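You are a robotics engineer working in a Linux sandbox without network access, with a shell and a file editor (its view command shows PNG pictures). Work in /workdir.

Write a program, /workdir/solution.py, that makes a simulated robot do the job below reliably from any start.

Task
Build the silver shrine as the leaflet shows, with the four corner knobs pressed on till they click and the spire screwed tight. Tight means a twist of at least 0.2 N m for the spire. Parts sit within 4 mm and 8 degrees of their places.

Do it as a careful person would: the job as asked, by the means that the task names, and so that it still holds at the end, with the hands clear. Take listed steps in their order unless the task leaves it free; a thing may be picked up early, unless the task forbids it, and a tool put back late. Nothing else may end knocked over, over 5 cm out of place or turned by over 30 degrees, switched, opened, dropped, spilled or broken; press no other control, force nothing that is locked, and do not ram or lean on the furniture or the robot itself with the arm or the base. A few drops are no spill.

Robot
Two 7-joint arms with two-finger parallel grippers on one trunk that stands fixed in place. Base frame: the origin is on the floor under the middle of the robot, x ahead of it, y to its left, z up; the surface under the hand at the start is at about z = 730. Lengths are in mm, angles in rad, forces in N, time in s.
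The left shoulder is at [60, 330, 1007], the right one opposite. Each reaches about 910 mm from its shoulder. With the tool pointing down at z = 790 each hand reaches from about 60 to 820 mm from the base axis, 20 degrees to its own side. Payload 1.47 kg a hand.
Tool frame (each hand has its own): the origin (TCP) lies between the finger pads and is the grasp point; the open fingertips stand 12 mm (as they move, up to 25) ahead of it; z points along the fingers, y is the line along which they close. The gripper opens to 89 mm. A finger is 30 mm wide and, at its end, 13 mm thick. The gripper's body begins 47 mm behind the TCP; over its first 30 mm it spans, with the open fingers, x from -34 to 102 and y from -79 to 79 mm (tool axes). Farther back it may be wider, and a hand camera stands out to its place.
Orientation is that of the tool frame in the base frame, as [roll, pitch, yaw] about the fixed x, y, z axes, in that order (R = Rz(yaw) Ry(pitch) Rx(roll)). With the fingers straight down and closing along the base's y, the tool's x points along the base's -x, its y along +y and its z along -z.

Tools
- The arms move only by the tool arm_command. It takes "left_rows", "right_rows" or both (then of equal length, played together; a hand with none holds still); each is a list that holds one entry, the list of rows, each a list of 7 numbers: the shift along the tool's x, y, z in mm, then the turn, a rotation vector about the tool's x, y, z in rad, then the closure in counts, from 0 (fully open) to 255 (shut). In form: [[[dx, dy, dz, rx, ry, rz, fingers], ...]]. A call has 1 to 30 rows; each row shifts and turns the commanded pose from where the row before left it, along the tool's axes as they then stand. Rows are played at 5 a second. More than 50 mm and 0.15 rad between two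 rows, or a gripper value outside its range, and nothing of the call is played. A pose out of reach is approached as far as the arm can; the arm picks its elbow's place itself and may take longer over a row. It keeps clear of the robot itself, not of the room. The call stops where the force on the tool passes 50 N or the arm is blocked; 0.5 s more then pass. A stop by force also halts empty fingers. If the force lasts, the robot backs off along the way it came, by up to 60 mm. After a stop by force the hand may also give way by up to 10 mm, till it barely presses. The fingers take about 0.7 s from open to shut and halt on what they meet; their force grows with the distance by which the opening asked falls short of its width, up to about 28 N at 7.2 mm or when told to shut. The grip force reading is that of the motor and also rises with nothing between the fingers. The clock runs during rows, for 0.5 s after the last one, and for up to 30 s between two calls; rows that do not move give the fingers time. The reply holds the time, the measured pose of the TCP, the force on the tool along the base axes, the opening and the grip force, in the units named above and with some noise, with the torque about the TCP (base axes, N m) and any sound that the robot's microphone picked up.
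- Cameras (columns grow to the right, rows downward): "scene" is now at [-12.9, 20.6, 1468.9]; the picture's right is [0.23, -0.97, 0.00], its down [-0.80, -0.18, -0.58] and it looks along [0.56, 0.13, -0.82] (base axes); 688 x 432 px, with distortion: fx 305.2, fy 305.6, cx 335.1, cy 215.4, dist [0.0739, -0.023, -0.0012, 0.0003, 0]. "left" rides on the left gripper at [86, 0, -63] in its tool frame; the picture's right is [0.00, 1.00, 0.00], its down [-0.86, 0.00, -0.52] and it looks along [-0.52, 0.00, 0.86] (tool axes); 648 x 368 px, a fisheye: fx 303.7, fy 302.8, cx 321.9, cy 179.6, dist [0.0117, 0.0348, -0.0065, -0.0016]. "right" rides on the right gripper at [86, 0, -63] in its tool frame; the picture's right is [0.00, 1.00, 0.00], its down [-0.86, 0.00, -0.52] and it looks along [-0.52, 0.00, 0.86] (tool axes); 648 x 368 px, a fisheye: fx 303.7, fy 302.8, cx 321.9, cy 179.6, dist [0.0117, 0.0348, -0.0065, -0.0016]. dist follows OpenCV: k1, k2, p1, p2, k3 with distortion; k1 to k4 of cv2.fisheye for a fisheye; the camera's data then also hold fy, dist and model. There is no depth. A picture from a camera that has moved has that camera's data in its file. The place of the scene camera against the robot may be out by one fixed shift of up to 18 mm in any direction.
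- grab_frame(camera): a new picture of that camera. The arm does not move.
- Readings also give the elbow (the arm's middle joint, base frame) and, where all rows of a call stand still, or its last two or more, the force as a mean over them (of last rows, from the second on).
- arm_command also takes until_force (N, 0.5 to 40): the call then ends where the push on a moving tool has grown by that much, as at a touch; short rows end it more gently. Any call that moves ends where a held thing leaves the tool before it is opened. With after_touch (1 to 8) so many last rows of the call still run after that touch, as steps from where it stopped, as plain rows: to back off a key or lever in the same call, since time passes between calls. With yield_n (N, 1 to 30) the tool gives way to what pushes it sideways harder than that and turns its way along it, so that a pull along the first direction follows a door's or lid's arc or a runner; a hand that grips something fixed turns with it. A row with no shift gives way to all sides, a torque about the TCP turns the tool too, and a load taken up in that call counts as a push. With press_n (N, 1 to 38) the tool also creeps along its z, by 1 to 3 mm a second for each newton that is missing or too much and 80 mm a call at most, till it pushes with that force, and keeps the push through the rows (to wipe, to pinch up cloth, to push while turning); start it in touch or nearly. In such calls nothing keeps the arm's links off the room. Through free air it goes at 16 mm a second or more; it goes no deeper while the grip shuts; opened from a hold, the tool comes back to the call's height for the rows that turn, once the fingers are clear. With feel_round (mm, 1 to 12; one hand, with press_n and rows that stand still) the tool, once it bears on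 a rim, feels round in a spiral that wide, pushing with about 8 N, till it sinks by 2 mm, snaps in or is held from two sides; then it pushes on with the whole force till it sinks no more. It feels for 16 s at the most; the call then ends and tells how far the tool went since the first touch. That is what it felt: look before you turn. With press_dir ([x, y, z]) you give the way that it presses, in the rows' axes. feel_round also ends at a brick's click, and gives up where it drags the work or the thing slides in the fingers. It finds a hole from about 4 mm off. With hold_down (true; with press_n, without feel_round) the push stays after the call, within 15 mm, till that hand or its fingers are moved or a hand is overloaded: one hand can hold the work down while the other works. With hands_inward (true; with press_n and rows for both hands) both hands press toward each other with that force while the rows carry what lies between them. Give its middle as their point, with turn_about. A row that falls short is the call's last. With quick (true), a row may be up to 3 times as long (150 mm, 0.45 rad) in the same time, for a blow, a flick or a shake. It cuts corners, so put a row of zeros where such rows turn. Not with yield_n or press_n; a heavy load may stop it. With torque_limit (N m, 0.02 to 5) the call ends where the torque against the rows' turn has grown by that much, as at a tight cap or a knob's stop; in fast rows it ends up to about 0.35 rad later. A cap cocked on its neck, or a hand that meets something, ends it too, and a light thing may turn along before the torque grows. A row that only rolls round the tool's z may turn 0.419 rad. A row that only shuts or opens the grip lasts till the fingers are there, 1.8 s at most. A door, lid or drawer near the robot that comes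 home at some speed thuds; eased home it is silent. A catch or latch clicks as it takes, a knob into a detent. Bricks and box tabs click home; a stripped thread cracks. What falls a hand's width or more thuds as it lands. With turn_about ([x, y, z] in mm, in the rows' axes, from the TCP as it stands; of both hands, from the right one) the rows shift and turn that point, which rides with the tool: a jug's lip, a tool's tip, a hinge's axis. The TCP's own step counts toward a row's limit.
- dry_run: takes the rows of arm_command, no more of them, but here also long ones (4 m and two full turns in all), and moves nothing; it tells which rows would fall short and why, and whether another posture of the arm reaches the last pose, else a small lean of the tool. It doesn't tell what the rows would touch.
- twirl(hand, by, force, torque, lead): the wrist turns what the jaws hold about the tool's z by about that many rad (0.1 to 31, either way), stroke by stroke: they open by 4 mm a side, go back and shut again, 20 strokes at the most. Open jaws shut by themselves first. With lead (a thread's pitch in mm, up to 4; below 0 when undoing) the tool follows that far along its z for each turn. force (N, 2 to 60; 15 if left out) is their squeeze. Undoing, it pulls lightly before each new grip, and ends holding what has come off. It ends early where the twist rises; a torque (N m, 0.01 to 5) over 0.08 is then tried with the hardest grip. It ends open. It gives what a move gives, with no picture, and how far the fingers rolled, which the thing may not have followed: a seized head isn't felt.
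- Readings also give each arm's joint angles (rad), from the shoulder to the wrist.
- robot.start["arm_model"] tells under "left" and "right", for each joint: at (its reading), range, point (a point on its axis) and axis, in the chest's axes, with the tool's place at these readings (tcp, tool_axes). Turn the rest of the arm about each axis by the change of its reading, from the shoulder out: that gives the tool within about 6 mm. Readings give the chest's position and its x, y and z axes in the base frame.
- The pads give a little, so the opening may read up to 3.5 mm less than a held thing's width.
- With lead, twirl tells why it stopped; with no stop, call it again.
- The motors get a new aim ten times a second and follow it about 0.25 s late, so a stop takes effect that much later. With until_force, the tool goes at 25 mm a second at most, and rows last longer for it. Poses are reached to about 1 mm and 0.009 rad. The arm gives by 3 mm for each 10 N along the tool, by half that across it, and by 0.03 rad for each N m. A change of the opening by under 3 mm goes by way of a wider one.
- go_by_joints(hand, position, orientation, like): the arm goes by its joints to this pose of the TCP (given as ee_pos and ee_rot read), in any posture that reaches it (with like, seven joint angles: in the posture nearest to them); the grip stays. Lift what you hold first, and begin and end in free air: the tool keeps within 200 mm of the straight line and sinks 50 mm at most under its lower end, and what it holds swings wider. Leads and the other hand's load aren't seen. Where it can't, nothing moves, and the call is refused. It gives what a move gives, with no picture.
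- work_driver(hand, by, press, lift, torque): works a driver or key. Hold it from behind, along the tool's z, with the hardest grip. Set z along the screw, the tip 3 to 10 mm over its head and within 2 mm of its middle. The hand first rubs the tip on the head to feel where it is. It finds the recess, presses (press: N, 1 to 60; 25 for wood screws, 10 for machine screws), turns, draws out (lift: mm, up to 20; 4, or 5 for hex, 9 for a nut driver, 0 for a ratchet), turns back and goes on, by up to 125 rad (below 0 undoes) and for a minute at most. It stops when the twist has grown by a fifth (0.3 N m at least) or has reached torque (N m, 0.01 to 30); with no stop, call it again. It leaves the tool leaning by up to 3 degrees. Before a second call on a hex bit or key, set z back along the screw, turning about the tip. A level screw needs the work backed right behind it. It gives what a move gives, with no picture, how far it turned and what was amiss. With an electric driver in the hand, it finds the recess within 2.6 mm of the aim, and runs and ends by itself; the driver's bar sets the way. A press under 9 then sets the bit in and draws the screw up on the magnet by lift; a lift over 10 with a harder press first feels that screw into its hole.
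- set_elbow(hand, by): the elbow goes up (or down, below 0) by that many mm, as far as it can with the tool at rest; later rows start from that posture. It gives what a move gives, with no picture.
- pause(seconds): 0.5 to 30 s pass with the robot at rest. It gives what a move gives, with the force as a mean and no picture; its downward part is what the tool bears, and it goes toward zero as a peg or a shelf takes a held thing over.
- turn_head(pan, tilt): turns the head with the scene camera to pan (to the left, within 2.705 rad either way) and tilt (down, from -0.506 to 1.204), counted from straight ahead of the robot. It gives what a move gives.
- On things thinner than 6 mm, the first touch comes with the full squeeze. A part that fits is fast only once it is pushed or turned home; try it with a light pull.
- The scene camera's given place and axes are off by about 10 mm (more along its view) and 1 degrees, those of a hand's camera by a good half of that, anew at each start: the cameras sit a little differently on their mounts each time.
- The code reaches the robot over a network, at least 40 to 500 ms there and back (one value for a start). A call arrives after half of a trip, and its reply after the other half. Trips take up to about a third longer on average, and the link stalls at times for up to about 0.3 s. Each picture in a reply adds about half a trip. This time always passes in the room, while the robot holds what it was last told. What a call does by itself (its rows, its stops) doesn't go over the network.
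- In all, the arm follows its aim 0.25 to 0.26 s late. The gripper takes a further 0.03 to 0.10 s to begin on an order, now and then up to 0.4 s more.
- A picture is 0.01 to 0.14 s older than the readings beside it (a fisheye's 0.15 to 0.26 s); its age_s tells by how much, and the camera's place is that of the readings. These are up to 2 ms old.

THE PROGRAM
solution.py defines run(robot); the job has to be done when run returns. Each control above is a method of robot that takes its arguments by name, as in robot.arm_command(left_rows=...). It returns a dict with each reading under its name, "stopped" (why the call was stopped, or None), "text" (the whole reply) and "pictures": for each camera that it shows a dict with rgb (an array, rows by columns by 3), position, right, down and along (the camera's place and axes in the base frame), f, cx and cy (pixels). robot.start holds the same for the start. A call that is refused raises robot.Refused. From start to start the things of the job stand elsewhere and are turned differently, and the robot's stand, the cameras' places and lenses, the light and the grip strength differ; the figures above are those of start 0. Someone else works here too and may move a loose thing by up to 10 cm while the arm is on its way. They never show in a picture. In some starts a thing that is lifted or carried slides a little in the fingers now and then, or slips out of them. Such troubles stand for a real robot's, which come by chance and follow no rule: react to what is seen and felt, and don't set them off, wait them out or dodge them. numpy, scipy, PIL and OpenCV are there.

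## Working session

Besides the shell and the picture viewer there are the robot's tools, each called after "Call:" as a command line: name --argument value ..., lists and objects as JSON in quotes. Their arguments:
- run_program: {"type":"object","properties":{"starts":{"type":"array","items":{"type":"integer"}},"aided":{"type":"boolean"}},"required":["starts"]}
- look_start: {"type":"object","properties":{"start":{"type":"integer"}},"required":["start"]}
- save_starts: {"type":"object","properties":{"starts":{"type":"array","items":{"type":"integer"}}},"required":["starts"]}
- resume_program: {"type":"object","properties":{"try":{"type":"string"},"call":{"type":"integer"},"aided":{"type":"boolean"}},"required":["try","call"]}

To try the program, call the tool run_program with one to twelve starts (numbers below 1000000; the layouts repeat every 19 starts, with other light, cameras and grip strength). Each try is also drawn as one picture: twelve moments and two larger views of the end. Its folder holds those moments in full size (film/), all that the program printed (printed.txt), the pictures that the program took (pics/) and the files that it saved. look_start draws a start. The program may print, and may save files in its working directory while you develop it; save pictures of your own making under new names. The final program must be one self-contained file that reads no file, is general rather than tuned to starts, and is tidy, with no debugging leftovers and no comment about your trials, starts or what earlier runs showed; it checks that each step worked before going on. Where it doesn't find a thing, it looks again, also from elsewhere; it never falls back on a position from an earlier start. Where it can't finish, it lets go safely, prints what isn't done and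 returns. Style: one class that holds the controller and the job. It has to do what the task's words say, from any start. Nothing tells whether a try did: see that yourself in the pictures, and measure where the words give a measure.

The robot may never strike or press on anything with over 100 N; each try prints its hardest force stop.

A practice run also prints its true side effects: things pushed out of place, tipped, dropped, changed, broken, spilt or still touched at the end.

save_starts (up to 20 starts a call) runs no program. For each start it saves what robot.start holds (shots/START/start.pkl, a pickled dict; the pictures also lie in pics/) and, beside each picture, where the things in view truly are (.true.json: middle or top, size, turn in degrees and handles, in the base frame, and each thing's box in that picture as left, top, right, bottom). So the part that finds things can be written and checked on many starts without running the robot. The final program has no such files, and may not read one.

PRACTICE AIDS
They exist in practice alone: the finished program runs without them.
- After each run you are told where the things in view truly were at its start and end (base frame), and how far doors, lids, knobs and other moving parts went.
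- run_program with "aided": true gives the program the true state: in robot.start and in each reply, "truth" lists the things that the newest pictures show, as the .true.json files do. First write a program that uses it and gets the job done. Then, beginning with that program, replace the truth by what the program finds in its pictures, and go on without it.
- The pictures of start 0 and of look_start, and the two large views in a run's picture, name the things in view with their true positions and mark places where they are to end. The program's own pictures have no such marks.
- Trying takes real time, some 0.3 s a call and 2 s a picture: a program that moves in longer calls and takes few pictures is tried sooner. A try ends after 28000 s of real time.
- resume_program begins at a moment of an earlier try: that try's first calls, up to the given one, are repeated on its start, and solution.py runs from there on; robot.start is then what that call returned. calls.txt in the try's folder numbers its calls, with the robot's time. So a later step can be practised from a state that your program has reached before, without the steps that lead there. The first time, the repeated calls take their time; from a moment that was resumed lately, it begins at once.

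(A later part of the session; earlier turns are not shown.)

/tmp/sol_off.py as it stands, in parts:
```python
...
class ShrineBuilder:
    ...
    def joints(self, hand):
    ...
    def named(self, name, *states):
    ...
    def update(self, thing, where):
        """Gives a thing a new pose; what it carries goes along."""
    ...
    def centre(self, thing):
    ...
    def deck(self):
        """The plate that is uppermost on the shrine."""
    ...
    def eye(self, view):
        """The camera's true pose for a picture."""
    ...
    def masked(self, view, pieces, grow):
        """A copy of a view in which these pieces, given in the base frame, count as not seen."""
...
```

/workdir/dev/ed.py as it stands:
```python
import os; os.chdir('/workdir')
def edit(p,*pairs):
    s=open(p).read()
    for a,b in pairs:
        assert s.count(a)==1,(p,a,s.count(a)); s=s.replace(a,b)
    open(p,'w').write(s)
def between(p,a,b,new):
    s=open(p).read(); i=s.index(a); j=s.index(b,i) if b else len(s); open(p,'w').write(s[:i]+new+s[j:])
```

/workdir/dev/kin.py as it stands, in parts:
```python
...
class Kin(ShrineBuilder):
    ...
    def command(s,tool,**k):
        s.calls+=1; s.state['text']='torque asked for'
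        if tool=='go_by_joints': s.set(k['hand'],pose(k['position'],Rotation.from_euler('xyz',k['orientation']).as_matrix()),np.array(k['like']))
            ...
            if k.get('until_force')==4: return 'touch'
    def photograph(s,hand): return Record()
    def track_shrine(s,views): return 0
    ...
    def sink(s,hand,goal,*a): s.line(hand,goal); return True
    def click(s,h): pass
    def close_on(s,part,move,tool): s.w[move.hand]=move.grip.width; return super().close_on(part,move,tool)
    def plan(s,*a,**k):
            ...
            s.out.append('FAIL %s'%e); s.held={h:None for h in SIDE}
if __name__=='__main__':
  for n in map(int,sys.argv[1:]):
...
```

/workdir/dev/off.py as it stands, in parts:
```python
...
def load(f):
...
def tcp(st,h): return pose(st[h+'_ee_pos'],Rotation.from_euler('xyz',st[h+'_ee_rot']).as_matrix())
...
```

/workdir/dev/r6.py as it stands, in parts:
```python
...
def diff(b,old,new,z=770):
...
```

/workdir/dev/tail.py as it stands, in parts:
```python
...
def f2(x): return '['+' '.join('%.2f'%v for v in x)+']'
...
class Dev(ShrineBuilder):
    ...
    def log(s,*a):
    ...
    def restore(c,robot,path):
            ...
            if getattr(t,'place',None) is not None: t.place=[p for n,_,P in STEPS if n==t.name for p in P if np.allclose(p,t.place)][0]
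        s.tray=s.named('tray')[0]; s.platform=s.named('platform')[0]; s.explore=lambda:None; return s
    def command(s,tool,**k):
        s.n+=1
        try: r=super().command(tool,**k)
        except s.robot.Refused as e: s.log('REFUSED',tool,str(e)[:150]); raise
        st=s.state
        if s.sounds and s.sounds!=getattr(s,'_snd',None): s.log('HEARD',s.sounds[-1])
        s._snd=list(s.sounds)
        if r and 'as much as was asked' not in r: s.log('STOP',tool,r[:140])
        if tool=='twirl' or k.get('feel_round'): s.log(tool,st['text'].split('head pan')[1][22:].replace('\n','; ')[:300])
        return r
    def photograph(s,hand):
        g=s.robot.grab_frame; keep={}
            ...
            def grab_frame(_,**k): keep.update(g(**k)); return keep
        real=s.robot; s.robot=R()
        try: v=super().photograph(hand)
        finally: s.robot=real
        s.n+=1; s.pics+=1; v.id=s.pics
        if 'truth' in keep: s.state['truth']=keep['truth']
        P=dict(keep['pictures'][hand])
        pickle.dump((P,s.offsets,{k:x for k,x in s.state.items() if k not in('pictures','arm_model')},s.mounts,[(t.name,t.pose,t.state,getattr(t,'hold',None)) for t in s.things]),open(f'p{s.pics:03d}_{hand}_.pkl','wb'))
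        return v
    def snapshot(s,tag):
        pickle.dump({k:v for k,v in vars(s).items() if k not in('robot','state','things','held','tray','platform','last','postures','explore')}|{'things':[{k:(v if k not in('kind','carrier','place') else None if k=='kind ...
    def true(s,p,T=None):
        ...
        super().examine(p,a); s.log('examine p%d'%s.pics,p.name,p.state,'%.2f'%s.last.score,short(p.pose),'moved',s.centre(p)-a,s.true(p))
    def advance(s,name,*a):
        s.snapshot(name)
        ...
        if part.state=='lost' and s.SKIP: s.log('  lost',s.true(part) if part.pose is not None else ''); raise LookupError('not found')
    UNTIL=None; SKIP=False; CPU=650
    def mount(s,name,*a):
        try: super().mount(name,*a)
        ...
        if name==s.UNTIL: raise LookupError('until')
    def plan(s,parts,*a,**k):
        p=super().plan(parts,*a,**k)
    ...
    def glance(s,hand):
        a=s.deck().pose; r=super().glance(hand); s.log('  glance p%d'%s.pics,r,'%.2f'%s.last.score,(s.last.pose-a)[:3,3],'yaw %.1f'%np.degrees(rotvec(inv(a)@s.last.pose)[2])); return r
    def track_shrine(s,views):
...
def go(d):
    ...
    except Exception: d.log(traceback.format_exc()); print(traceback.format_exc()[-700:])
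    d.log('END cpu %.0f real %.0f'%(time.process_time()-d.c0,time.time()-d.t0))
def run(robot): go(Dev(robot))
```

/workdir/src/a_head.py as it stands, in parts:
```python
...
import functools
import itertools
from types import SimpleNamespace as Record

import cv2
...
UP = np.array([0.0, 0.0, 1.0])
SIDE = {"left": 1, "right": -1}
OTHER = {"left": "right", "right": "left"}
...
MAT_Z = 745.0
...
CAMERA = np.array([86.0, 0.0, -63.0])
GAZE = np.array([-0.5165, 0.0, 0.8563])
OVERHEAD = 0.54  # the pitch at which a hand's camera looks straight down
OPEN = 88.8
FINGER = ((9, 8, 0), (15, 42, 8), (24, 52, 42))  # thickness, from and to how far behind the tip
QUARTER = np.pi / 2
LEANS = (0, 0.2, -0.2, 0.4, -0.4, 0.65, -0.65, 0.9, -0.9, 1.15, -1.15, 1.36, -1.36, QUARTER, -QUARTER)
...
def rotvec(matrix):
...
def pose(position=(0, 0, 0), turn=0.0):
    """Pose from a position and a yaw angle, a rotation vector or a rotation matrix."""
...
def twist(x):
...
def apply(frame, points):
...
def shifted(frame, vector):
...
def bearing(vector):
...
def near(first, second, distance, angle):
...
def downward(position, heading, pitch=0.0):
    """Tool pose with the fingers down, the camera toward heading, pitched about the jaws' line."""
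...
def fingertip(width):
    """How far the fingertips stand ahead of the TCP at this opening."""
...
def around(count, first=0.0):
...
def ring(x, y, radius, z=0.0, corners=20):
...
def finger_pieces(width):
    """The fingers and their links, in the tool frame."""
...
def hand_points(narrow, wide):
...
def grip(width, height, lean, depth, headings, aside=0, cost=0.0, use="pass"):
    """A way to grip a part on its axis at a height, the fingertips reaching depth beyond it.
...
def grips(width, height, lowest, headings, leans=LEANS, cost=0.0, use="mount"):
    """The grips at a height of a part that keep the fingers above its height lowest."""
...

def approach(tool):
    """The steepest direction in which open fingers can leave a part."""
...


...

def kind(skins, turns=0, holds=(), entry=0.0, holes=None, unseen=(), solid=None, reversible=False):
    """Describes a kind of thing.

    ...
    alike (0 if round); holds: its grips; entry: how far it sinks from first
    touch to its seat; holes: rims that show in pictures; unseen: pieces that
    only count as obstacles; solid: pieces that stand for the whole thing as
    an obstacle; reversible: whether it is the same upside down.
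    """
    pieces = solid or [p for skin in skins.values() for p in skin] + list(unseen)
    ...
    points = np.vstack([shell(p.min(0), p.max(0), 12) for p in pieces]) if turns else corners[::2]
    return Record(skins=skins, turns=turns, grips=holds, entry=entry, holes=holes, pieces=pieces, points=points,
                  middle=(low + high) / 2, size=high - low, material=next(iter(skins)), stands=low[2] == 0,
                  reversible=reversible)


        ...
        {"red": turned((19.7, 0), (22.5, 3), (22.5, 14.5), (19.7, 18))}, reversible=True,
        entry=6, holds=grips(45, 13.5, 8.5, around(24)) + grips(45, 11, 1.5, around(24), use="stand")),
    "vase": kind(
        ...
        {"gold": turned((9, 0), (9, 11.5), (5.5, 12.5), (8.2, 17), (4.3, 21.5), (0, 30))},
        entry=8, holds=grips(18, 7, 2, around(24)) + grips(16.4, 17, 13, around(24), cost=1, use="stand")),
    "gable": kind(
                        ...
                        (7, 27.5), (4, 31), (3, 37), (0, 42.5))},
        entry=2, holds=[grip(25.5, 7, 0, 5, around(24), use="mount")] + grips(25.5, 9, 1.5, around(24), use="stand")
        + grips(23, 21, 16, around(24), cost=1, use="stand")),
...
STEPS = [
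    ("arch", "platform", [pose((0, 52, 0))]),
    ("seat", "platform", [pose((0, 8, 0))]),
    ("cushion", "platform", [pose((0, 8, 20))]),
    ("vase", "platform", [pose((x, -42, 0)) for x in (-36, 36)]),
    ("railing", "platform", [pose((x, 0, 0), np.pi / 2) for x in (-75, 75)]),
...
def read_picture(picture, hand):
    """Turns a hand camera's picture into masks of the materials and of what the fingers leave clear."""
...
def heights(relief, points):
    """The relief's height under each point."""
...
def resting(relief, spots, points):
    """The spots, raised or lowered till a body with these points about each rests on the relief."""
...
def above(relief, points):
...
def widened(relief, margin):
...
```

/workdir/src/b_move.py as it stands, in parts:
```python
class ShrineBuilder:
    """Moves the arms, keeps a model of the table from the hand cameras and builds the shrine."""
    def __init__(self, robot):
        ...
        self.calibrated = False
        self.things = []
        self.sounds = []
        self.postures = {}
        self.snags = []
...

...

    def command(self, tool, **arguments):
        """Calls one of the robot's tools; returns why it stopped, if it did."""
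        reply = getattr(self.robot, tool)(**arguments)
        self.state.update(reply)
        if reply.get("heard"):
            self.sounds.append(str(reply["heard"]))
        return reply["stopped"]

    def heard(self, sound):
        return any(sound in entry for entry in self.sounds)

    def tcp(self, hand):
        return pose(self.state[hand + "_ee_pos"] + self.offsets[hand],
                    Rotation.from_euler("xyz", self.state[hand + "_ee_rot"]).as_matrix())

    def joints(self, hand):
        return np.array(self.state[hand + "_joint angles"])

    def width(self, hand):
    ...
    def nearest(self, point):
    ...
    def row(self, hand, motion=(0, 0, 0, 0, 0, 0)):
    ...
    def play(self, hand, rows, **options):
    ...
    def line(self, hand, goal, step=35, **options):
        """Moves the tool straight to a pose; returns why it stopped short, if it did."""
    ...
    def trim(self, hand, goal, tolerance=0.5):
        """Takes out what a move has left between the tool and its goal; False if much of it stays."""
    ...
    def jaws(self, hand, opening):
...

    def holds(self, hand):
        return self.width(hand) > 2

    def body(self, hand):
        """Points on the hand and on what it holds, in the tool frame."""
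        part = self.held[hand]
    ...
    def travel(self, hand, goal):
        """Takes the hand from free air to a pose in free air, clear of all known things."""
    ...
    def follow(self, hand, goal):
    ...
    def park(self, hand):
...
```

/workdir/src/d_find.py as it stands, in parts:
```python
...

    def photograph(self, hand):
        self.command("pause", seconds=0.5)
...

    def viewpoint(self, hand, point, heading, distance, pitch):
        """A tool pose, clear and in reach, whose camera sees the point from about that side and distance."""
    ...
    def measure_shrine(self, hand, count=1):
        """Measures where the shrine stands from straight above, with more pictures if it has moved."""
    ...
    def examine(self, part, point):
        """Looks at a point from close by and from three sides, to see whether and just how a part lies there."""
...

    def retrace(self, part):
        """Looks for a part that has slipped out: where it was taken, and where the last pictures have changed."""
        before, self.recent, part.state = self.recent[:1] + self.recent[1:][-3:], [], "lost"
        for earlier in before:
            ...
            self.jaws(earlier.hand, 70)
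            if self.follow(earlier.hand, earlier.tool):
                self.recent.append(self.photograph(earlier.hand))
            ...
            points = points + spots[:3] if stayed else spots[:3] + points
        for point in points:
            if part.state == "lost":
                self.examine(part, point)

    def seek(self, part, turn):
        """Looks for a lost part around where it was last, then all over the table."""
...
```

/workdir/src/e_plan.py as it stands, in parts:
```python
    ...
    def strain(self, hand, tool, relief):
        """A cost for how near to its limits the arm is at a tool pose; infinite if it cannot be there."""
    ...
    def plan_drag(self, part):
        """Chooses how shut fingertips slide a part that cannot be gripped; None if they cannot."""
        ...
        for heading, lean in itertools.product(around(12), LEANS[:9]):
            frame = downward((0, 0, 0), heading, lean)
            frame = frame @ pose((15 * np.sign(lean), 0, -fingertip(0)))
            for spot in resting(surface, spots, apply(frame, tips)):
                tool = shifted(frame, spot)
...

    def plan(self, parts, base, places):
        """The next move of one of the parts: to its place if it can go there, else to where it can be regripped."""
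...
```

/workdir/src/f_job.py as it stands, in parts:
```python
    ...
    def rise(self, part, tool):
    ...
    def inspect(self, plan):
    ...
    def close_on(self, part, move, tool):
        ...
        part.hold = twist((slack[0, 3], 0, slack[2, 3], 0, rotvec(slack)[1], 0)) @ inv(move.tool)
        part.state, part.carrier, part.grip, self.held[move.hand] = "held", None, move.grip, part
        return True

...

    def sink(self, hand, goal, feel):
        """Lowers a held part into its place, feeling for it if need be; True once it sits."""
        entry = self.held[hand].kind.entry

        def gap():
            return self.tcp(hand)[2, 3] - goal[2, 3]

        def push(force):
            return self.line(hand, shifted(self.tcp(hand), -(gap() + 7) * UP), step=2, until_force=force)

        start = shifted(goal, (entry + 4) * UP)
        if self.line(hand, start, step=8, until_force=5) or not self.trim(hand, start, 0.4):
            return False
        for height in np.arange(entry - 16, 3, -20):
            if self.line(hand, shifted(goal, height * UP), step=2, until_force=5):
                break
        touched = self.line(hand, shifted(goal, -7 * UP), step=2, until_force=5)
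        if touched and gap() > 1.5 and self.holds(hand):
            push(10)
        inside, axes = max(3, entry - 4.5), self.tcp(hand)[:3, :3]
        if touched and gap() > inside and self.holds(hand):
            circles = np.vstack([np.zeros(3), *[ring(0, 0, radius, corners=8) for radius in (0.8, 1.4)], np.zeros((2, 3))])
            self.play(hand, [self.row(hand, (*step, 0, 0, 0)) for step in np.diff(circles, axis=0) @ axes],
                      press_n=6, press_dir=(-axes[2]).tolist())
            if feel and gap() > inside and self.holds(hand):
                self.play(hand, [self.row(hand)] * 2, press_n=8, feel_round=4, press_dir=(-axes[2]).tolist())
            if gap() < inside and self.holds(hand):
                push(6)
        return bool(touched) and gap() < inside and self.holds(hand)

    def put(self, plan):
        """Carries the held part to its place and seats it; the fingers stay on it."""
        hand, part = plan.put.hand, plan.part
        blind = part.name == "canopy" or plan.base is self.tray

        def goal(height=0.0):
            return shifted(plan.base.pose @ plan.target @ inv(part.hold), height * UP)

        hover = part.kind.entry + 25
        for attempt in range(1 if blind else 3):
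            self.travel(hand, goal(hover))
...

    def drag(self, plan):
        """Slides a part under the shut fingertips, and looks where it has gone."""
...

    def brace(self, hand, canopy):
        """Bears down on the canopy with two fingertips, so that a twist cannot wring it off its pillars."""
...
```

```bash
cd /workdir; cp -r src src_v2; cat > /tmp/e1.py <<'EOF'
from ed import *
# ---- moving
edit('src/b_move.py',
('''        self.things = []
        self.sounds = []
''','''        self.tight = False
        self.clicks = 0
        self.attempts = Counter()
        self.things = []
'''),
('''    def holds(self, hand):
        return self.width(hand) > 2
''','''    def holds(self, hand):
        """Whether the fingers are still on the part that they took."""
        part = self.held[hand]
        return self.width(hand) > 2 and not (part.slipped and abs(self.width(hand) - part.grip.width) > 2.5)
'''))
between('src/b_move.py','    def command(self','    def tcp(self','''    def command(self, tool, **arguments):
        """Calls one of the robot's tools and notes what it tells; returns why it stopped, if it did."""
        try:
            reply = getattr(self.robot, tool)(**arguments)
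        except self.robot.Refused:
            if tool != "pause":
                self.command("pause", seconds=0.5)
            raise
        self.state.update(reply)
        heard, stopped = str(reply.get("heard")), reply.get("stopped")
        self.clicks += heard.count("snap") - heard.count("pop")
        for hand, part in self.held.items():
            if part and f"({hand} hand): the held thing left" in str(stopped):
                part.slipped = True
        return stopped

''')
edit('src/a_head.py',('import itertools\n','import itertools\nfrom collections import Counter\n'),
('''def approach(tool):''','''def touching(point, heading, lean, opening=0):
    """The tool pose at which the lower edge of the fingertips bears on a point."""
    return downward(point, heading, lean) @ pose((15 * np.sign(lean), 0, -fingertip(opening)))


def approach(tool):'''))
# ---- seeing
between('src/d_find.py','    def photograph(self','    def viewpoint(self','''    def photograph(self, hand, shown=None):
        """A new picture, in which the fingers and what they hold count as not seen, but for the part shown."""
        self.command("pause", seconds=0.5)
        self.command("grab_frame", camera=hand)
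        view = read_picture(self.state["pictures"][hand], hand)
        view.tools = {h: self.tcp(h) for h in SIDE}
        view.hands = [apply(self.tcp(h), piece) for h in SIDE for piece in finger_pieces(min(self.width(h), OPEN))]
        view.hands += [apply(self.tcp(h) @ part.hold, piece) for h, part in self.held.items()
                       if part and part is not shown for piece in part.kind.pieces]
        return self.masked(view, view.hands, 4) if self.calibrated else view

''')
edit('src/d_find.py',
('earlier.tool):','earlier.tools[earlier.hand]):'),
('''    def retrace(self, part):
        """Looks for a part that has slipped out: where it was taken, and where the last pictures have changed."""
''','''    def retrace(self, part, *also):
        """Looks for a part that has got away: where it was, where the last pictures have changed, and also there."""
'''),
('''        for point in points:
            if part.state == "lost":
''','''        for point in points + list(also):
            if part.state == "lost":
'''),
('''    def seek(self, part, turn):''','''    def fit_hold(self, hand, views):
        """Finds in these pictures how a part sits between the fingers; False if they do not show it there."""
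        part, fits = self.held[hand], []
        before = {id(view): inv(self.eye(view)) @ view.tools[hand] for view in views}
        for x, z in itertools.product((0, -8, 8), (0, 8, 16, 24)) if len(views) > 1 else [(0, 0)]:
            guess = shifted(part.hold, (x, 0, z))
            fits.append(self.fit(part.kind, views, lambda change, view: before[id(view)] @ twist(change) @ guess,
                                 (4, 0.2, 4, 0.005, 0.1, 0.05), (9, 6, 4, 2.5, 1.5, 1.2)))
            fits[-1].hold = twist(fits[-1].x) @ guess
        fit = max(fits, key=lambda f: f.score)
        if fit.score > 0.14 and not near(fit.hold, part.hold, 1, 0.012):
            part.hold = fit.hold
        return fit.score > 0.14

    def regard(self, hand):
        """Turns a held part before the other hand's camera, to see how it sits; False if it is not seen."""
        part, other, side = self.held[hand], OTHER[hand], SIDE[hand]
        spot = np.array([540, side * 120, 1130])
        self.park(hand)
        self.jaws(other, OPEN)
        self.travel(other, downward(spot - 40 * UP, side, QUARTER) @ pose(-CAMERA - 280 * GAZE))
        views = []
        for turn in (-1.3, 0, 1.3):
            self.travel(hand, downward(spot, side + turn))
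            views.append(self.photograph(other, part))
        self.park(hand)
        views.append(self.photograph(hand, part))
        self.park(other)
        return self.fit_hold(hand, views)

    def seek(self, part, turn):'''))
# ---- planning
edit('src/e_plan.py',
('''            frame = downward((0, 0, 0), heading, lean)
            frame = frame @ pose((15 * np.sign(lean), 0, -fingertip(0)))
''','''            frame = touching((0, 0, 0), heading, lean)
'''),
('''    def plan(self, parts, base, places):''','''    def plan_over(self, hands, tools, opening, part):
        """The easiest of these hands and tool poses, all pointing down, that keeps clear of all but a part."""
        relief = widened(self.relief(part), 2)
        offers = [(self.strain(hand, tool, relief) + self.strain(hand, shifted(tool, 60 * UP), relief), hand, tool)
                  for hand in hands for tool in tools if above(relief, apply(tool, hand_points(opening, opening)))]
        cost, hand, tool = min(offers, key=lambda offer: offer[0], default=(np.inf, None, None))
        if cost == np.inf:
            raise RuntimeError(f"the {part.name} is out of reach")
        return hand, tool

    def plan_brace(self, canopy, turner):
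        """Chooses how a hand bears down on the canopy, clear of the other one as that turns about the point turner."""
        relief, offers = widened(self.relief(), 4), []
        for x, y, heading, lean, opening in itertools.product((-64, 64), (0, -18, 18), around(24),
                                                              (-0.95, -0.8, -1.1, 1.1, 1.3), (40, 10)):
            tool = touching(apply(canopy.pose, (x, y, 12)), heading, lean, opening)
            close = shifted(tool, 3 * UP)
            far = close @ pose((0, 0, -110))
            points = np.vstack([apply(frame, hand_points(opening, opening)) for frame in (close, far)])
            swept = np.select([points[:, 2] > turner[2] + 35, points[:, 2] > turner[2] - 35], [122, 62], 0)
            if above(relief, points) and (norm((points - turner)[:, :2], axis=1) >= swept).all():
                offers += [Record(hand=hand, tool=tool, far=far, opening=opening,
                                  cost=self.strain(hand, tool, relief) + self.strain(hand, far, relief) + abs(y) / 40
                                  + 10 / opening + abs(abs(lean) - 0.95) + SIDE[hand] * tool[1, 2]) for hand in SIDE]
        plan = min(offers, key=lambda offer: offer.cost, default=None)
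        if plan is None or plan.cost == np.inf:
            raise RuntimeError("the canopy cannot be held")
        return plan

    def plan(self, parts, base, places):'''))
# ---- job
edit('src/f_job.py',
('''        part.state, part.carrier, part.grip, self.held[move.hand] = "held", None, move.grip, part
''','''        part.state, part.carrier, part.grip, part.slipped = "held", None, move.grip, False
        self.held[move.hand] = part
'''))
between('src/f_job.py','    def sink(self','    def drag(self','''    def sink(self, hand, goal, feel):
        """Lowers a held part into its place, feeling for it if need be; True once it sits."""
        part, clicks = self.held[hand], self.clicks
        entry, down = part.kind.entry, (-goal[2, :3]).tolist()

        def gap():
            return self.tcp(hand)[2, 3] - goal[2, 3]

        def push(force):
            return self.line(hand, shifted(self.tcp(hand), -(gap() + 7) * UP), step=2, until_force=force)

        def sits():
            return gap() < np.clip(entry - 4.5, 3, 5) or (part.name == "knob" and self.clicks > clicks)

        def stuck():
            return self.holds(hand) and not sits() and gap() < entry + 5

        start = shifted(goal, (entry + 4) * UP)
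        if self.line(hand, start, step=8, until_force=5) or not self.trim(hand, start, 0.4):
            return False
        for height in np.arange(entry - 16, 3, -20):
            if self.line(hand, shifted(goal, height * UP), step=2, until_force=5):
                break
        if not self.holds(hand) or not self.line(hand, shifted(goal, -7 * UP), step=2, until_force=5):
            return False
        if self.holds(hand) and (self.clicks <= clicks if part.name == "knob" else gap() > 1.5):
            push(10)
        if stuck():
            circles = np.vstack([(0, 0, 0), *[ring(0, 0, radius, corners=8) for radius in (0.8, 1.4)], np.zeros((2, 3))])
            self.play(hand, [self.row(hand, (*step, 0, 0, 0)) for step in np.diff(circles, axis=0) @ goal[:3, :3]],
                      press_n=6, press_dir=down)
            if feel and stuck():
                self.play(hand, [self.row(hand)] * 2, press_n=8, feel_round=4, press_dir=down)
            if self.holds(hand) and gap() < entry - 3:
                push(6)
        return self.holds(hand) and sits()

    def put(self, plan):
        """Carries the held part to its place and seats it; the fingers stay on it."""
        hand, part = plan.put.hand, plan.part
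        blocks_view, hover = part.name == "canopy", part.kind.entry + 25

        def goal(height=0.0):
            return shifted(plan.base.pose @ plan.target @ inv(part.hold), height * UP)

        for attempt in range(3):
            if attempt or abs(self.width(hand) - part.grip.width) > 2.5:
                if not self.regard(hand):
                    raise RuntimeError(f"the {part.name} is not seen between the fingers")
                if not above(self.relief(), apply(goal(1), hand_points(self.width(hand), self.width(hand) + 6))):
                    raise RuntimeError(f"the {part.name} sits askew between the fingers")
            if attempt:
                self.measure_shrine(OTHER[hand] if blocks_view else hand, 2)
                self.park(OTHER[hand])
            self.travel(hand, goal(hover))
            if blocks_view:
                self.fit_hold(hand, [self.photograph(hand, part)])
            elif not attempt and not self.glance(hand):
                self.measure_shrine(hand, 2)
                self.travel(hand, goal(hover))
            if self.sink(hand, goal(), attempt > 0):
                return
            if not self.holds(hand):
                raise RuntimeError(f"the {part.name} slipped out")
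            if self.line(hand, shifted(self.tcp(hand), hover * UP), step=3, until_force=4) and self.holds(hand):
                if part.name == "spire":
                    return
                self.line(hand, shifted(self.tcp(hand), hover * UP), step=3, until_force=12)
        self.snags.append((hand, goal()))
        raise RuntimeError(f"the {part.name} did not go into its place")

    def release(self, hand, spare, state):
        """Opens the fingers on a part that is borne by something else, and lifts the hand off it."""
        part, tool = self.held[hand], self.tcp(hand)
        self.jaws(hand, self.width(hand) + spare)
        part.pose, part.state, self.held[hand] = tool @ part.hold, state, None
        self.recent, self.blanks = [], []
        self.line(hand, shifted(tool, self.rise(part, tool) * approach(tool)), step=10, until_force=8)

    def set_down(self, hand, where, spare):
        """Lowers the held part at this pose until something bears it, and lets go."""
        tool = where @ inv(self.held[hand].hold)
        self.travel(hand, shifted(tool, 35 * UP))
        if not self.line(hand, shifted(tool, 12 * UP), step=5, until_force=4):
            self.trim(hand, shifted(tool, 12 * UP), 1)
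            self.line(hand, shifted(tool, -25 * UP), step=2, until_force=4)
        self.release(hand, spare, "seen")

''')
between('src/f_job.py','    def brace(self',None,'''    def press_knobs(self):
        """Presses on the knobs with a fingertip, the newest first, until all have clicked."""
        knobs = sorted(self.named("knob", "mounted"), key=lambda knob: -knob.since)
        self.measure_shrine(self.nearest(self.deck().pose[:3, 3]), 2)
        for knob in knobs:
            top = apply(knob.pose, (0, 0, knob.kind.size[2]))
            hand, tool = self.plan_over(SIDE, [touching(top, h, 0) @ pose((0, 4.5, 0)) for h in around(16)], 0, knob)
            self.park(OTHER[hand])
            self.jaws(hand, 0)
            self.travel(hand, shifted(tool, 30 * UP))
            self.trim(hand, shifted(tool, 12 * UP))
            for force in (10, 18):
                if self.clicks < len(knobs):
                    self.line(hand, shifted(tool, -10 * UP), step=2, until_force=force)
            gap = self.tcp(hand)[2, 3] - tool[2, 3]
            self.line(hand, shifted(tool, 40 * UP), step=8)
            if abs(gap) > 5:
                knob.state, knob.carrier = "seen", None
                raise RuntimeError("a knob is not down on its pin")
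            if self.clicks >= len(knobs):
                return
        if self.attempts["knobs clicked"] > 2:
            print("All knobs are pressed down, but not each was heard to click.")
            self.clicks = len(knobs)

    def brace(self, plan):
        """Bears down on the canopy with two fingertips, so that a twist cannot wring it off its pillars."""
        hand = plan.hand
        if (self.line(hand, shifted(plan.tool, 8 * UP), step=15, until_force=6)
                or not self.line(hand, shifted(plan.tool, -8 * UP), step=2, until_force=4)):
            raise RuntimeError("the canopy was not met where it had been seen")
        self.play(hand, [self.row(hand)] * 8, press_n=18, hold_down=True, press_dir=(-self.tcp(hand)[2, :3]).tolist())

    def screw(self, hand, point):
        """Twirls the spire, with the tool at this point, until the twist shows it to be tight."""
        for torque in 9 * [0.25] + 2 * [0.22]:
            if "torque asked for" in str(self.command("twirl", hand=hand, by=7, lead=1, force=28, torque=torque)):
                return
            self.jaws(hand, SPIRE_OPENING)
            self.trim(hand, downward(point, bearing(self.tcp(hand)[:, 0])))
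        raise RuntimeError("the spire does not get tight")

    def tighten(self):
        """Screws the spire tight with one hand while the other holds the canopy."""
        spire, canopy = self.named("spire")[0], self.deck()
        lift = (fingertip(spire.kind.size[0]) - 2.5) * UP
        plan = self.plan_brace(canopy, spire.pose[:3, 3] + lift)
        hand, helper = OTHER[plan.hand], plan.hand
        self.measure_shrine(hand, 2)
        plan = self.plan_brace(canopy, spire.pose[:3, 3] + lift)
        if plan.hand != helper:
            raise RuntimeError("the shrine has been moved")
        _, tool = self.plan_over([hand], [downward(spire.pose[:3, 3] + lift, h) for h in around(16)], SPIRE_OPENING, spire)
        self.jaws(hand, SPIRE_OPENING)
        self.jaws(helper, plan.opening)
        self.travel(hand, shifted(tool, 60 * UP))
        self.snags.append((helper, plan.tool))
        if not self.follow(helper, shifted(plan.far, 5 * UP)):
            raise RuntimeError("the hand finds no way to the canopy")
        try:
            self.trim(hand, shifted(tool, 50 * UP))
            if self.line(hand, tool, step=8, until_force=5) or not self.trim(hand, tool, 0.3):
                raise RuntimeError("the spire was not met where it had been seen")
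            self.brace(plan)
            self.jaws(hand, 0)
            if abs(self.width(hand) - spire.kind.size[0]) > 2.5:
                spire.state, spire.carrier = "seen", None
                raise RuntimeError("the spire is not on its rod")
            self.screw(hand, tool[:3, 3])
            self.tight = True
        finally:
            self.jaws(hand, SPIRE_OPENING)
            self.line(helper, shifted(self.tcp(helper), 10 * UP), step=5)
            self.line(helper, shifted(plan.far, 5 * UP), step=15)
            self.line(hand, shifted(self.tcp(hand), 60 * UP), step=10, until_force=8)
            self.park(helper)

    # ------------------------------------------------------------------- job

    def carry(self, plan):
        """Carries out a plan, from the grip to the check that the part sits."""
        hand, part = plan.put.hand, plan.part
        self.take(plan)
        if plan.meeting is not None:
            self.hand_over(plan)
        if plan.base is self.tray:
            self.set_down(hand, plan.base.pose @ plan.target, plan.put.spare)
            return
        self.put(plan)
        self.release(hand, min(plan.put.spare, 10), "mounted")
        part.pose, part.carrier, part.place = plan.base.pose @ plan.target, plan.base, plan.place
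        part.since = self.state["t"]
        if part.name != "spire":
            self.measure_shrine(hand)

    def advance(self, name, base, places):
        """Gets one more part of a kind toward one of its free places."""
        base = self.named(base)[0]
        for part in self.named(name, "lost"):
            if part.state == "lost":
                self.seek(part, 0.5 * (self.attempts[name] % 3 - 1))
        for part in self.named(name, "seen"):
            self.examine(part, self.centre(part))
        on_shrine = [part for part in self.named(name, "loose")
                     if norm((self.centre(part) - base.pose[:3, 3])[:2]) < 110 and self.centre(part)[2] > MAT_Z + 30]
        parts = on_shrine or self.named(name, "loose") or self.named(name, "racked")
        if not parts:
            raise RuntimeError(f"the {name} was not found")
        plan = self.plan(parts, base, places)
        if plan is None:
            for part in self.named(name, "loose"):
                slide = self.plan_drag(part)
                if slide:
                    self.drag(slide)
                    return
                part.state = "seen"
            raise RuntimeError(f"there is no way to bring the {name} to its place")
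        if name == "canopy":
            self.measure_shrine(plan.put.hand, 2)
        if self.inspect(plan):
            self.carry(plan)

    def free_hands(self):
        """After a mishap, sets down what is still held and looks for what has slipped out."""
        for hand in SIDE:
            part = self.held[hand]
            if part is None:
                continue
            self.jaws(hand, 0)
            if self.holds(hand):
                spot = resting(self.relief(), part.pose[None, :3, 3], part.kind.points @ part.pose[:3, :3].T)[0]
                self.park(OTHER[hand])
                self.set_down(hand, pose(spot, part.pose[:3, :3]), 10)
                continue
            last = apply(self.tcp(hand) @ part.hold, part.kind.middle)
            self.held[hand], part.state = None, "lost"
            self.jaws(hand, self.width(hand) + 10)
            if self.tcp(hand)[2, 3] < heights(widened(self.relief(), 30), last) + 60:
                self.line(hand, shifted(self.tcp(hand), 60 * UP), step=10, until_force=8)
            self.retrace(part, np.r_[last[:2], heights(self.relief(), last) + 10])

    def duties(self):
        """What is still to be done, in the leaflet's order: a name for each thing, and the action that gets it on."""
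        duties = {}
        for name, base, places in STEPS:
            mounted = self.named(name, "mounted")
            free = [place for place in places if not any(part.place is place for part in mounted)]
            if name == "knob" and self.clicks < len(mounted):
                duties["knobs clicked"] = self.press_knobs
            if free:
                duties[name] = functools.partial(self.advance, name, base, free)
        if not self.tight:
            duties["spire tight"] = self.tighten
        return duties

    def attempt(self, action):
        try:
            action()
        except (RuntimeError, self.robot.Refused) as error:
            print("Trouble:", error)
            return False
        return True

    def run(self):
        explored = self.attempt(self.explore)
        while explored and self.duties():
            name, action = next(iter(self.duties().items()))
            self.attempts[name] += 1
            if self.attempts[name] > 6 + 3 * len(self.named(name)):
                break
            if self.attempt(self.free_hands):
                self.attempt(action)
        self.attempt(self.free_hands)
        for hand in SIDE:
            self.attempt(functools.partial(self.park, hand))
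        if self.duties():
            print("Not done:", ", ".join(self.duties()))


def run(robot):
    ShrineBuilder(robot).run()
''')
edit('src/a_head.py',('OPEN = 88.8\n','OPEN = 88.8\nSPIRE_OPENING = 36\n'))
EOF
PYTHONPATH=dev python3 /tmp/e1.py; grep -h "twirl" runs/028_start119/calls.txt; grep -n "fingers rolled" -r runs/0*/log.txt | head -3 | cut -c1-300; cat dev/build.sh dev/off.py | head -40
```

```text
1545 2560.0 s twirl
1546 2621.2 s twirl
1547 2646.5 s twirl
runs/022_start100/log.txt:171:1718 3031s twirl ]; fingers rolled: 18.5; strokes: 7
runs/022_start100/log.txt:172:1719 3090s twirl ]; fingers rolled: 14.992; strokes: 6
runs/022_start100/log.txt:173:1720 3106s twirl ]; fingers rolled: 3.002; strokes: 2
#!/bin/sh
cd /workdir; cat src/[a-h]_*.py > final.py; cat final.py dev/tail.py $@ > solution.py; python3 -m py_compile solution.py && wc -l final.py
"""offline harness"""
import pickle,glob,time,sys,numpy as np,cv2,os
np.set_printoptions(linewidth=200,suppress=True,precision=2)
src=''.join(open(f).read() for f in sorted(glob.glob('/workdir/src/[a-h]_*.py')))
if 'class ShrineBuilder' not in src: src=src.replace('    # ------------------------------------------------------------- the model','class ShrineBuilder:\n    # the model')
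open('/tmp/sol_off.py','w').write(src); sys.path.insert(0,'/tmp'); sys.path.insert(0,'/workdir/dev')
from sol_off import *
from mont import mont
def blank():
    b=ShrineBuilder.__new__(ShrineBuilder); b.things=[]; b.blanks=[]; b.mounts={h:np.eye(4) for h in SIDE}; b.offsets={h:np.zeros(3) for h in SIDE}; return b
def load(f):
    P,_,st=pickle.load(open(f,'rb')); v=read_picture(P,'left' if '_left' in f else 'right'); v.state=st; v.file=f; return v
def views(s,kind='*'): return [load(f) for f in sorted(glob.glob(f'/workdir/data/{s}/p*t_{kind}.pkl'))]
def truth(s): return pickle.load(open(f'/workdir/data/{s}/p001_scene_.pkl','rb'))[1]['truth']
def calibrated(s):
    b=blank(); c=pickle.load(open(f'/workdir/data/cal{s}.pkl','rb')); b.mounts={h:twist(c[h][:6]) for h in c}; return b
def draw(b,v,items,scale=3,pad=25,crop=True,gain=1.3):
    im=cv2.resize(np.clip(v.rgb[:,:,::-1]*gain,0,255).astype(np.uint8),None,fx=scale,fy=scale,interpolation=cv2.INTER_CUBIC); U=[]
    for shape,T in items:
        seen=inv(b.eye(v))@T
        for m,E in [(m,outline(p,seen)) for m,p in shape.skins.items()]+([(None,shape.holes)] if shape.holes is not None else []):
            if not len(E): continue
            uv,n,off,s,vis=find_edges(v,seen,E,m,1.2); U.append(uv)
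            for a,o,w in zip(uv,off,s): cv2.circle(im,tuple(((a+.5)*scale-.5).round().astype(int).tolist()),1 if scale>3 else 0,(0,255,0) if w>.1 and abs(o)<1 else (255,0,255),-1)
    if crop and U:
        U=np.vstack(U); a=np.maximum(U.min(0)-pad,0).astype(int)*scale; c=np.maximum((U.max(0)+pad).astype(int)*scale,a+5); im=im[a[1]:c[1],a[0]:c[0]]
        if not im.size: im=np.zeros((5,5,3),np.uint8)
    return im
def tcp(st,h): return pose(st[h+'_ee_pos'],Rotation.from_euler('xyz',st[h+'_ee_rot']).as_matrix())
def fingers(b,v): return b.masked(v,[apply(tcp(v.state,v.hand),p) for p in finger_pieces(v.state[v.hand+'_width'])],4)
def setup(s):
    b=calibrated(s); S=[fingers(b,v) for v in views(s,'survey')]; V=S+[fingers(b,v) for v in views(s,'cal')]; tr=truth(s)
    P=[t for t in tr if t['name']=='shrine platform'][0]; Tp=pose(P['centre'],np.radians(P['yaw']))@pose((0,11,18))
    A=[t for t in tr if t['name']=='red arch'][0]; Tt=pose((*A['centre'][:2],745),np.radians(A['yaw']))@pose((-45,-130,0))
    b.add('platform',Tp,'loose')
    f=b.refine(KINDS['tray'],Tt,S,(5,5,.1,.001,.001,.02),relief=b.relief()); tray=b.add('tray',f.pose,'fixed')
    for n,L in RACKS.items():
        for T in L: b.add(n,tray.pose@T,'racked',tray)
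```

```bash
cd /workdir; cat > /tmp/e2.py <<'EOF'
from ed import *
edit('src/a_head.py',
('def kind(skins, turns=0, holds=(), entry=0.0, holes=None, unseen=(), solid=None, reversible=False):',
 'def kind(skins, turns=0, holds=(), entry=0.0, slack=5.0, holes=None, unseen=(), solid=None, reversible=False):'),
('''    touch to its seat; holes: rims that show in pictures; unseen: pieces that
    only count as obstacles; solid: pieces that stand for the whole thing as
    an obstacle; reversible: whether it is the same upside down.
''','''    touch to its seat; slack: how far above its seat the hand may stop, as the
    thing slides in the fingers; holes: rims that show in pictures; unseen:
    pieces that only count as obstacles; solid: pieces that stand for the whole
    thing as an obstacle; reversible: whether it is the same upside down.
'''),
('''    return Record(skins=skins, turns=turns, grips=holds, entry=entry, holes=holes, pieces=pieces, points=points,
                  middle=(low + high) / 2, size=high - low, material=next(iter(skins)), stands=low[2] == 0,
                  reversible=reversible)''',
'''    return Record(skins=skins, turns=turns, grips=holds, entry=entry, slack=slack, holes=holes, pieces=pieces,
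                  points=points, middle=(low + high) / 2, size=high - low, material=next(iter(skins)),
                  stands=low[2] == 0, reversible=reversible)'''),
('entry=6, holds=grips(45','entry=6, slack=3, holds=grips(45'),
('entry=8, holds=grips(18, 7, 2, around(24)) + grips','entry=8, slack=3.5,\n        holds=grips(18, 7, 2, around(24)) + grips'),
('''entry=2, holds=[grip(25.5, 7, 0, 5, around(24), use="mount")] + grips(25.5, 9, 1.5, around(24), use="stand")''',
 '''entry=2, slack=12,\n        holds=[grip(25.5, 7, 0, 5, around(24), use="mount")] + grips(25.5, 9, 1.5, around(24), use="stand")'''))
edit('src/f_job.py',
('''            return gap() < np.clip(entry - 4.5, 3, 5) or (part.name == "knob" and self.clicks > clicks)
''','''            return self.holds(hand) and (gap() < part.kind.slack or part.name == "knob" and self.clicks > clicks)
'''),
('''not self.trim(hand, start, 0.4):
            return False
''','''not self.trim(hand, start, 0.4):
            return sits()
'''),
('''        return self.holds(hand) and sits()

    def put''','''        return sits()

    def put'''),
('''            if attempt or abs(self.width(hand) - part.grip.width) > 2.5:
                if not self.regard(hand):''','''            if attempt:
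                if not self.regard(hand):'''),
('''            if attempt:
                self.measure_shrine(OTHER''','''                self.measure_shrine(OTHER'''),
('''            self.travel(hand, goal(hover))
            if blocks_view:''','''            self.travel(hand, goal(hover))
            if not attempt and abs(self.width(hand) - part.grip.width) > 2.5:
                continue
            if blocks_view:'''),
('''            if self.line(hand, shifted(self.tcp(hand), hover * UP), step=3, until_force=4) and self.holds(hand):
                if part.name == "spire":
                    return
                self.line(hand, shifted(self.tcp(hand), hover * UP), step=3, until_force=12)
''','''            self.line(hand, shifted(self.tcp(hand), hover * UP), step=4, until_force=15)
'''),
('''        plan = self.plan_brace(canopy, spire.pose[:3, 3] + lift)
        hand, helper = OTHER[plan.hand], plan.hand
        self.measure_shrine(hand, 2)
        plan = self.plan_brace(canopy, spire.pose[:3, 3] + lift)
        if plan.hand != helper:
            raise RuntimeError("the shrine has been moved")
        _, tool = self.plan_over([hand], [downward(spire.pose[:3, 3] + lift, h) for h in around(16)], SPIRE_OPENING, spire)
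        self.jaws(hand, SPIRE_OPENING)
        self.jaws(helper, plan.opening)
        self.travel(hand, shifted(tool, 60 * UP))
        self.snags.append((helper, plan.tool))
''','''        plan = self.plan_brace(canopy, spire.pose[:3, 3] + lift)
        hand, helper = OTHER[plan.hand], plan.hand
        tools = [downward(spire.pose[:3, 3] + lift, heading) for heading in around(16)]
        tool = self.plan_over([hand], tools, SPIRE_OPENING, spire)[1]
        self.park(helper)
        self.jaws(helper, plan.opening)
        self.jaws(hand, SPIRE_OPENING)
        self.travel(hand, shifted(tool, 60 * UP))
        if not self.glance(hand):
            self.measure_shrine(hand, 2)
            return
        tool[:3, 3] = spire.pose[:3, 3] + lift
        self.snags.append((helper, plan.tool))
'''),
('''        while explored and self.duties():
            name, action = next(iter(self.duties().items()))
            self.attempts[name] += 1
            if self.attempts[name] > 6 + 3 * len(self.named(name)):
                break
            if self.attempt(self.free_hands):
                self.attempt(action)
''','''        while explored and self.duties():
            name, action = next(iter(self.duties().items()))
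            self.attempts[name] += 1
            if self.attempts[name] > 10 + 2 * len(self.named(name)):
                break
            if self.attempt(self.free_hands):
                self.attempt(action)
'''),
('''        if self.attempts["knobs clicked"] > 2:
            print("All knobs are pressed down, but not each was heard to click.")
            self.clicks = len(knobs)
''','''        if self.attempts["knobs clicked"] > 2:
            print("All knobs are pressed down, but not each was heard to click.")
            self.clicks = len(knobs)
'''))
# ---- dev harness
edit('dev/tail.py',
("s.explore=lambda:None; return s","s.explore=lambda:None\n        if 'clicks' not in d:\n            s.clicks=len(s.named('knob','mounted')); s.recent=[]\n            for t in s.things: t.since=0\n        s.attempts.clear(); return s"),
('''        if s.sounds and s.sounds!=getattr(s,'_snd',None): s.log('HEARD',s.sounds[-1])
        s._snd=list(s.sounds)
''','''        if s._r.get('heard'): s.log('HEARD',s._r['heard'],'clicks',s.clicks)
'''),
('''        try: r=super().command(tool,**k)
''','''        real=s.robot
        class R:
            Refused=real.Refused
            def __getattr__(_,n):
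                def call(**k): s._r=getattr(real,n)(**k); return s._r
                return call
        s.robot=R()
        try: r=super().command(tool,**k)
'''),
('''str(e)[:150]); raise
''','''str(e)[:150]); raise
        finally: s.robot=real
        if s.FORCE and tool!='grab_frame': s.log('   ',tool,*[(np.array(s.state[h+'_ee_pos']),np.array(s.state[h+'_force'])) for h in SIDE if not s.parked[h]])
'''),
("'postures','explore')","'postures','explore','_r')"),
("UNTIL=None; SKIP=False; CPU=650","UNTIL=None; SKIP=False; CPU=900; FORCE=False"),
("        a=s.deck().pose; r=super().glance(hand)","        a=s.deck().pose; r=super().glance(hand)"))
between('dev/tail.py','    def photograph(s,hand):','        pickle.dump((P,s.offsets','''    def photograph(s,hand,*a):
        v=super().photograph(hand,*a); s.pics+=1; v.id=s.pics
        P=dict(s.state['pictures'][hand])
''')
between('dev/tail.py','    def advance(s,name','    def seek(s','''    def attempt(s,action):
        if action==s.free_hands or getattr(action,'func',None)==s.park or action==s.explore: pass
        else:
            name=next(iter(s.duties()))
            if s.UNTIL and s.UNTIL not in s.duties(): raise LookupError('until')
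            s.snapshot(name.replace(' ','-'))
            if ' ' in name: s.log('DUTY',name,'clicks',s.clicks)
            if time.process_time()-s.c0>s.CPU: raise LookupError('cpu limit')
        def logged():
            try: action()
            except RuntimeError as e: s.log('TROUBLE',e); raise
        return super().attempt(logged)
    def fit_hold(s,hand,views):
        p=s.held[hand]; a=p.hold; r=super().fit_hold(hand,views); d=p.hold@inv(a)
        s.log('  hold p%d'%s.pics,r,len(views),'%.2f'%max(f.score for f in s.fits[-(12 if len(views)>1 else 1):]),(p.hold-a)[:3,3],np.degrees(rotvec(d)),s.true(p,s.tcp(hand)@p.hold)); return r
    fits=[]
    def fit(s,*a,**k): f=super().fit(*a,**k); Dev.fits=Dev.fits[-20:]+[f]; return f
    def plan_brace(s,*a):
        p=super().plan_brace(*a); s.log('  brace',p.hand,p.opening,'cost %.1f'%p.cost,p.tool[:3,3],f2(p.tool[:3,2]),f2(p.tool[:3,0])); return p
''')
between('dev/tail.py','    def mount(s,name','    def plan(s,parts','')
edit('dev/tail.py',("    d.log('END cpu","    d.log('END clicks',d.clicks,'left',list(d.duties()),'cpu"))
edit('dev/kin.py',
("    def photograph(s,hand): return Record()","    def photograph(s,hand,*a): return Record()\n    def fit_hold(s,*a): return True\n    def release(s,hand,spare,state):\n        s.clicks+=s.held[hand].name=='knob' and state=='mounted'; super().release(hand,spare,state)"),
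("s.calls+=1; s.state['text']='torque asked for'","s.calls+=1; s.state['t']=s.calls\n        if tool=='twirl': return 'torque asked for'"),
("    def click(s,h): pass\n",""))
between('dev/kin.py','    def brace(s','if __name__','''    def brace(s,p):
        s.w[OTHER[p.hand]]=25.6; r=super().brace(p); s.out.append('brace %s o%d %.1f z%s x%s q%s'%(p.hand,p.opening,p.cost,np.round(p.tool[:3,2],1),np.round(p.tool[:3,0],1),np.round(s.joints(p.hand),1))); return r
    def attempt(s,action):
        try: action()
        except (RuntimeError,LookupError) as e:
            s.out.append('FAIL %s'%e); s.held={h:None for h in SIDE}; s.attempts[next(iter(s.duties()),'')]+=5
        return True
''')
EOF
PYTHONPATH=dev python3 /tmp/e2.py; sh dev/build.sh; export OMP_NUM_THREADS=1 OPENBLAS_NUM_THREADS=1; ls data/world*; cat > dev/kb.py <<'EOF'
"""the last steps (press, regard, tighten) on all layouts, kinematically"""
from kin import *
def built(n,yaw=0,shift=(0,0,0)):
    b=Kin(pickle.load(open(f'/workdir/data/world{n}.pkl','rb'))); b.explore=lambda:None
    b.platform.pose=shifted(b.platform.pose@pose(turn=yaw),np.array(shift))
    for name,base,P in STEPS:
        for t,p in zip(b.named(name),P): t.pose=b.named(base)[0].pose@p; t.state='mounted'; t.carrier=b.named(base)[0]; t.place=p; t.since=0
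    b.clicks=4; return b
if __name__=='__main__':
  for n in map(int,sys.argv[1:]):
    b=built(n); t0=time.time(); b.run(); print(n,b.platform.pose[:2,3].round(),'%.0f'%np.degrees(bearing(b.platform.pose[:,0])),'%.0fs'%(time.time()-t0),' '.join(b.out),flush=True)
EOF
cd dev; (python3 kb.py 0 1 2 3 4 5 6 7 8 9 > /tmp/a.txt 2>&1 &  python3 kb.py 10 11 12 13 14 15 16 17 18 > /tmp/b.txt 2>&1; wait); cat /tmp/a.txt /tmp/b.txt
```

```text
1879 final.py
data/world0.pkl
data/world1.pkl
data/world10.pkl
data/world11.pkl
data/world12.pkl
data/world13.pkl
data/world14.pkl
data/world15.pkl
data/world16.pkl
data/world17.pkl
data/world18.pkl
data/world2.pkl
data/world3.pkl
data/world4.pkl
data/world5.pkl
data/world6.pkl
data/world7.pkl
data/world8.pkl
data/world9.pkl
0 [427. 132.] 178 4s brace right o40 0.2 z[-0.2  0.9 -0.5] x[ 0.1 -0.4 -0.9] q[0.5 0.5 0.  1.9 1.3 1.1 0.9]
1 [427. 164.] -102 4s brace left o40 -0.4 z[-0.  -0.9 -0.5] x[ 0.   0.5 -0.9] q[-0.3  0.1  0.   2.4  1.   1.4  0.7]
2 [334.  52.] -123 4s brace left o40 -0.2 z[-0.4 -0.8 -0.5] x[ 0.2  0.4 -0.9] q[0.1 0.1 0.  2.3 0.9 1.5 0.6]
3 [361.  11.] -88 5s brace left o40 -0.3 z[-0.  -0.9 -0.5] x[ 0.   0.5 -0.9] q[ 0.2 -0.2 -0.   2.7  1.4  1.1  0.7]
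4 [345.  75.] 84 4s brace left o40 -0.3 z[-0.  -0.9 -0.5] x[ 0.   0.5 -0.9] q[-0.1 -0.3 -0.   2.8  1.2  1.2  0.7]
5 [463. -59.] -91 5s brace right o40 -0.3 z[ 0.   0.9 -0.5] x[-0.  -0.5 -0.9] q[-0.   0.1  0.   2.4  1.3  1.2  0.7]
6 [356. 122.] -91 5s brace left o40 -0.4 z[-0.  -0.9 -0.5] x[ 0.   0.5 -0.9] q[-0.2 -0.2 -0.   2.7  1.1  1.3  0.7]
7 [512. -48.] -90 4s brace right o40 -0.3 z[ 0.   0.9 -0.5] x[-0.  -0.5 -0.9] q[0.  0.2 0.  2.2 1.3 1.2 0.8]
8 [512.  52.] -90 5s brace left o40 -0.3 z[-0.  -0.9 -0.5] x[ 0.   0.5 -0.9] q[0.  0.2 0.  2.2 1.3 1.2 0.8]
9 [412.  92.] -90 4s brace left o40 -0.3 z[-0.  -0.9 -0.5] x[ 0.   0.5 -0.9] q[-0.1 -0.1 -0.   2.5  1.2  1.3  0.7]
10 [376.  80.] 174 4s brace left o10 1.4 z[-0.8 -0.4 -0.5] x[ 0.4  0.2 -0.9] q[0.2 0.7 0.  1.5 0.7 1.9 0.6]
11 [429.   3.] -114 4s brace left o40 -0.3 z[-0.2 -0.9 -0.5] x[ 0.1  0.4 -0.9] q[0.1 0.2 0.  2.2 1.2 1.3 0.8]
12 [459. -13.] -91 5s brace right o40 -0.3 z[ 0.   0.9 -0.5] x[-0.  -0.5 -0.9] q[ 0.1  0.1 -0.   2.4  1.4  1.1  0.8]
13 [362.  52.] -90 4s brace left o40 -0.3 z[-0.  -0.9 -0.5] x[ 0.   0.5 -0.9] q[ 0.  -0.2 -0.   2.7  1.3  1.2  0.7]
14 [462. 102.] -90 4s brace left o40 -0.3 z[-0.  -0.9 -0.5] x[ 0.   0.5 -0.9] q[-0.1  0.1  0.   2.4  1.2  1.3  0.7]
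15 [353. 111.] -90 5s brace left o40 -0.4 z[-0.  -0.9 -0.5] x[ 0.   0.5 -0.9] q[-0.2 -0.2 -0.   2.7  1.1  1.3  0.7]
16 [455. -14.] -89 4s brace right o40 -0.3 z[ 0.   0.9 -0.5] x[-0.  -0.5 -0.9] q[ 0.1  0.1 -0.   2.4  1.4  1.1  0.8]
17 [475. 121.] -92 4s brace left o40 -0.3 z[-0.  -0.9 -0.5] x[ 0.   0.5 -0.9] q[-0.2  0.1  0.   2.3  1.1  1.3  0.7]
18 [476.  12.] -164 4s brace right o10 2.4 z[ 0.6  0.6 -0.5] x[-0.3 -0.3 -0.9] q[-0.2  0.3  1.1  2.8  0.2 -1.   2.8]
```

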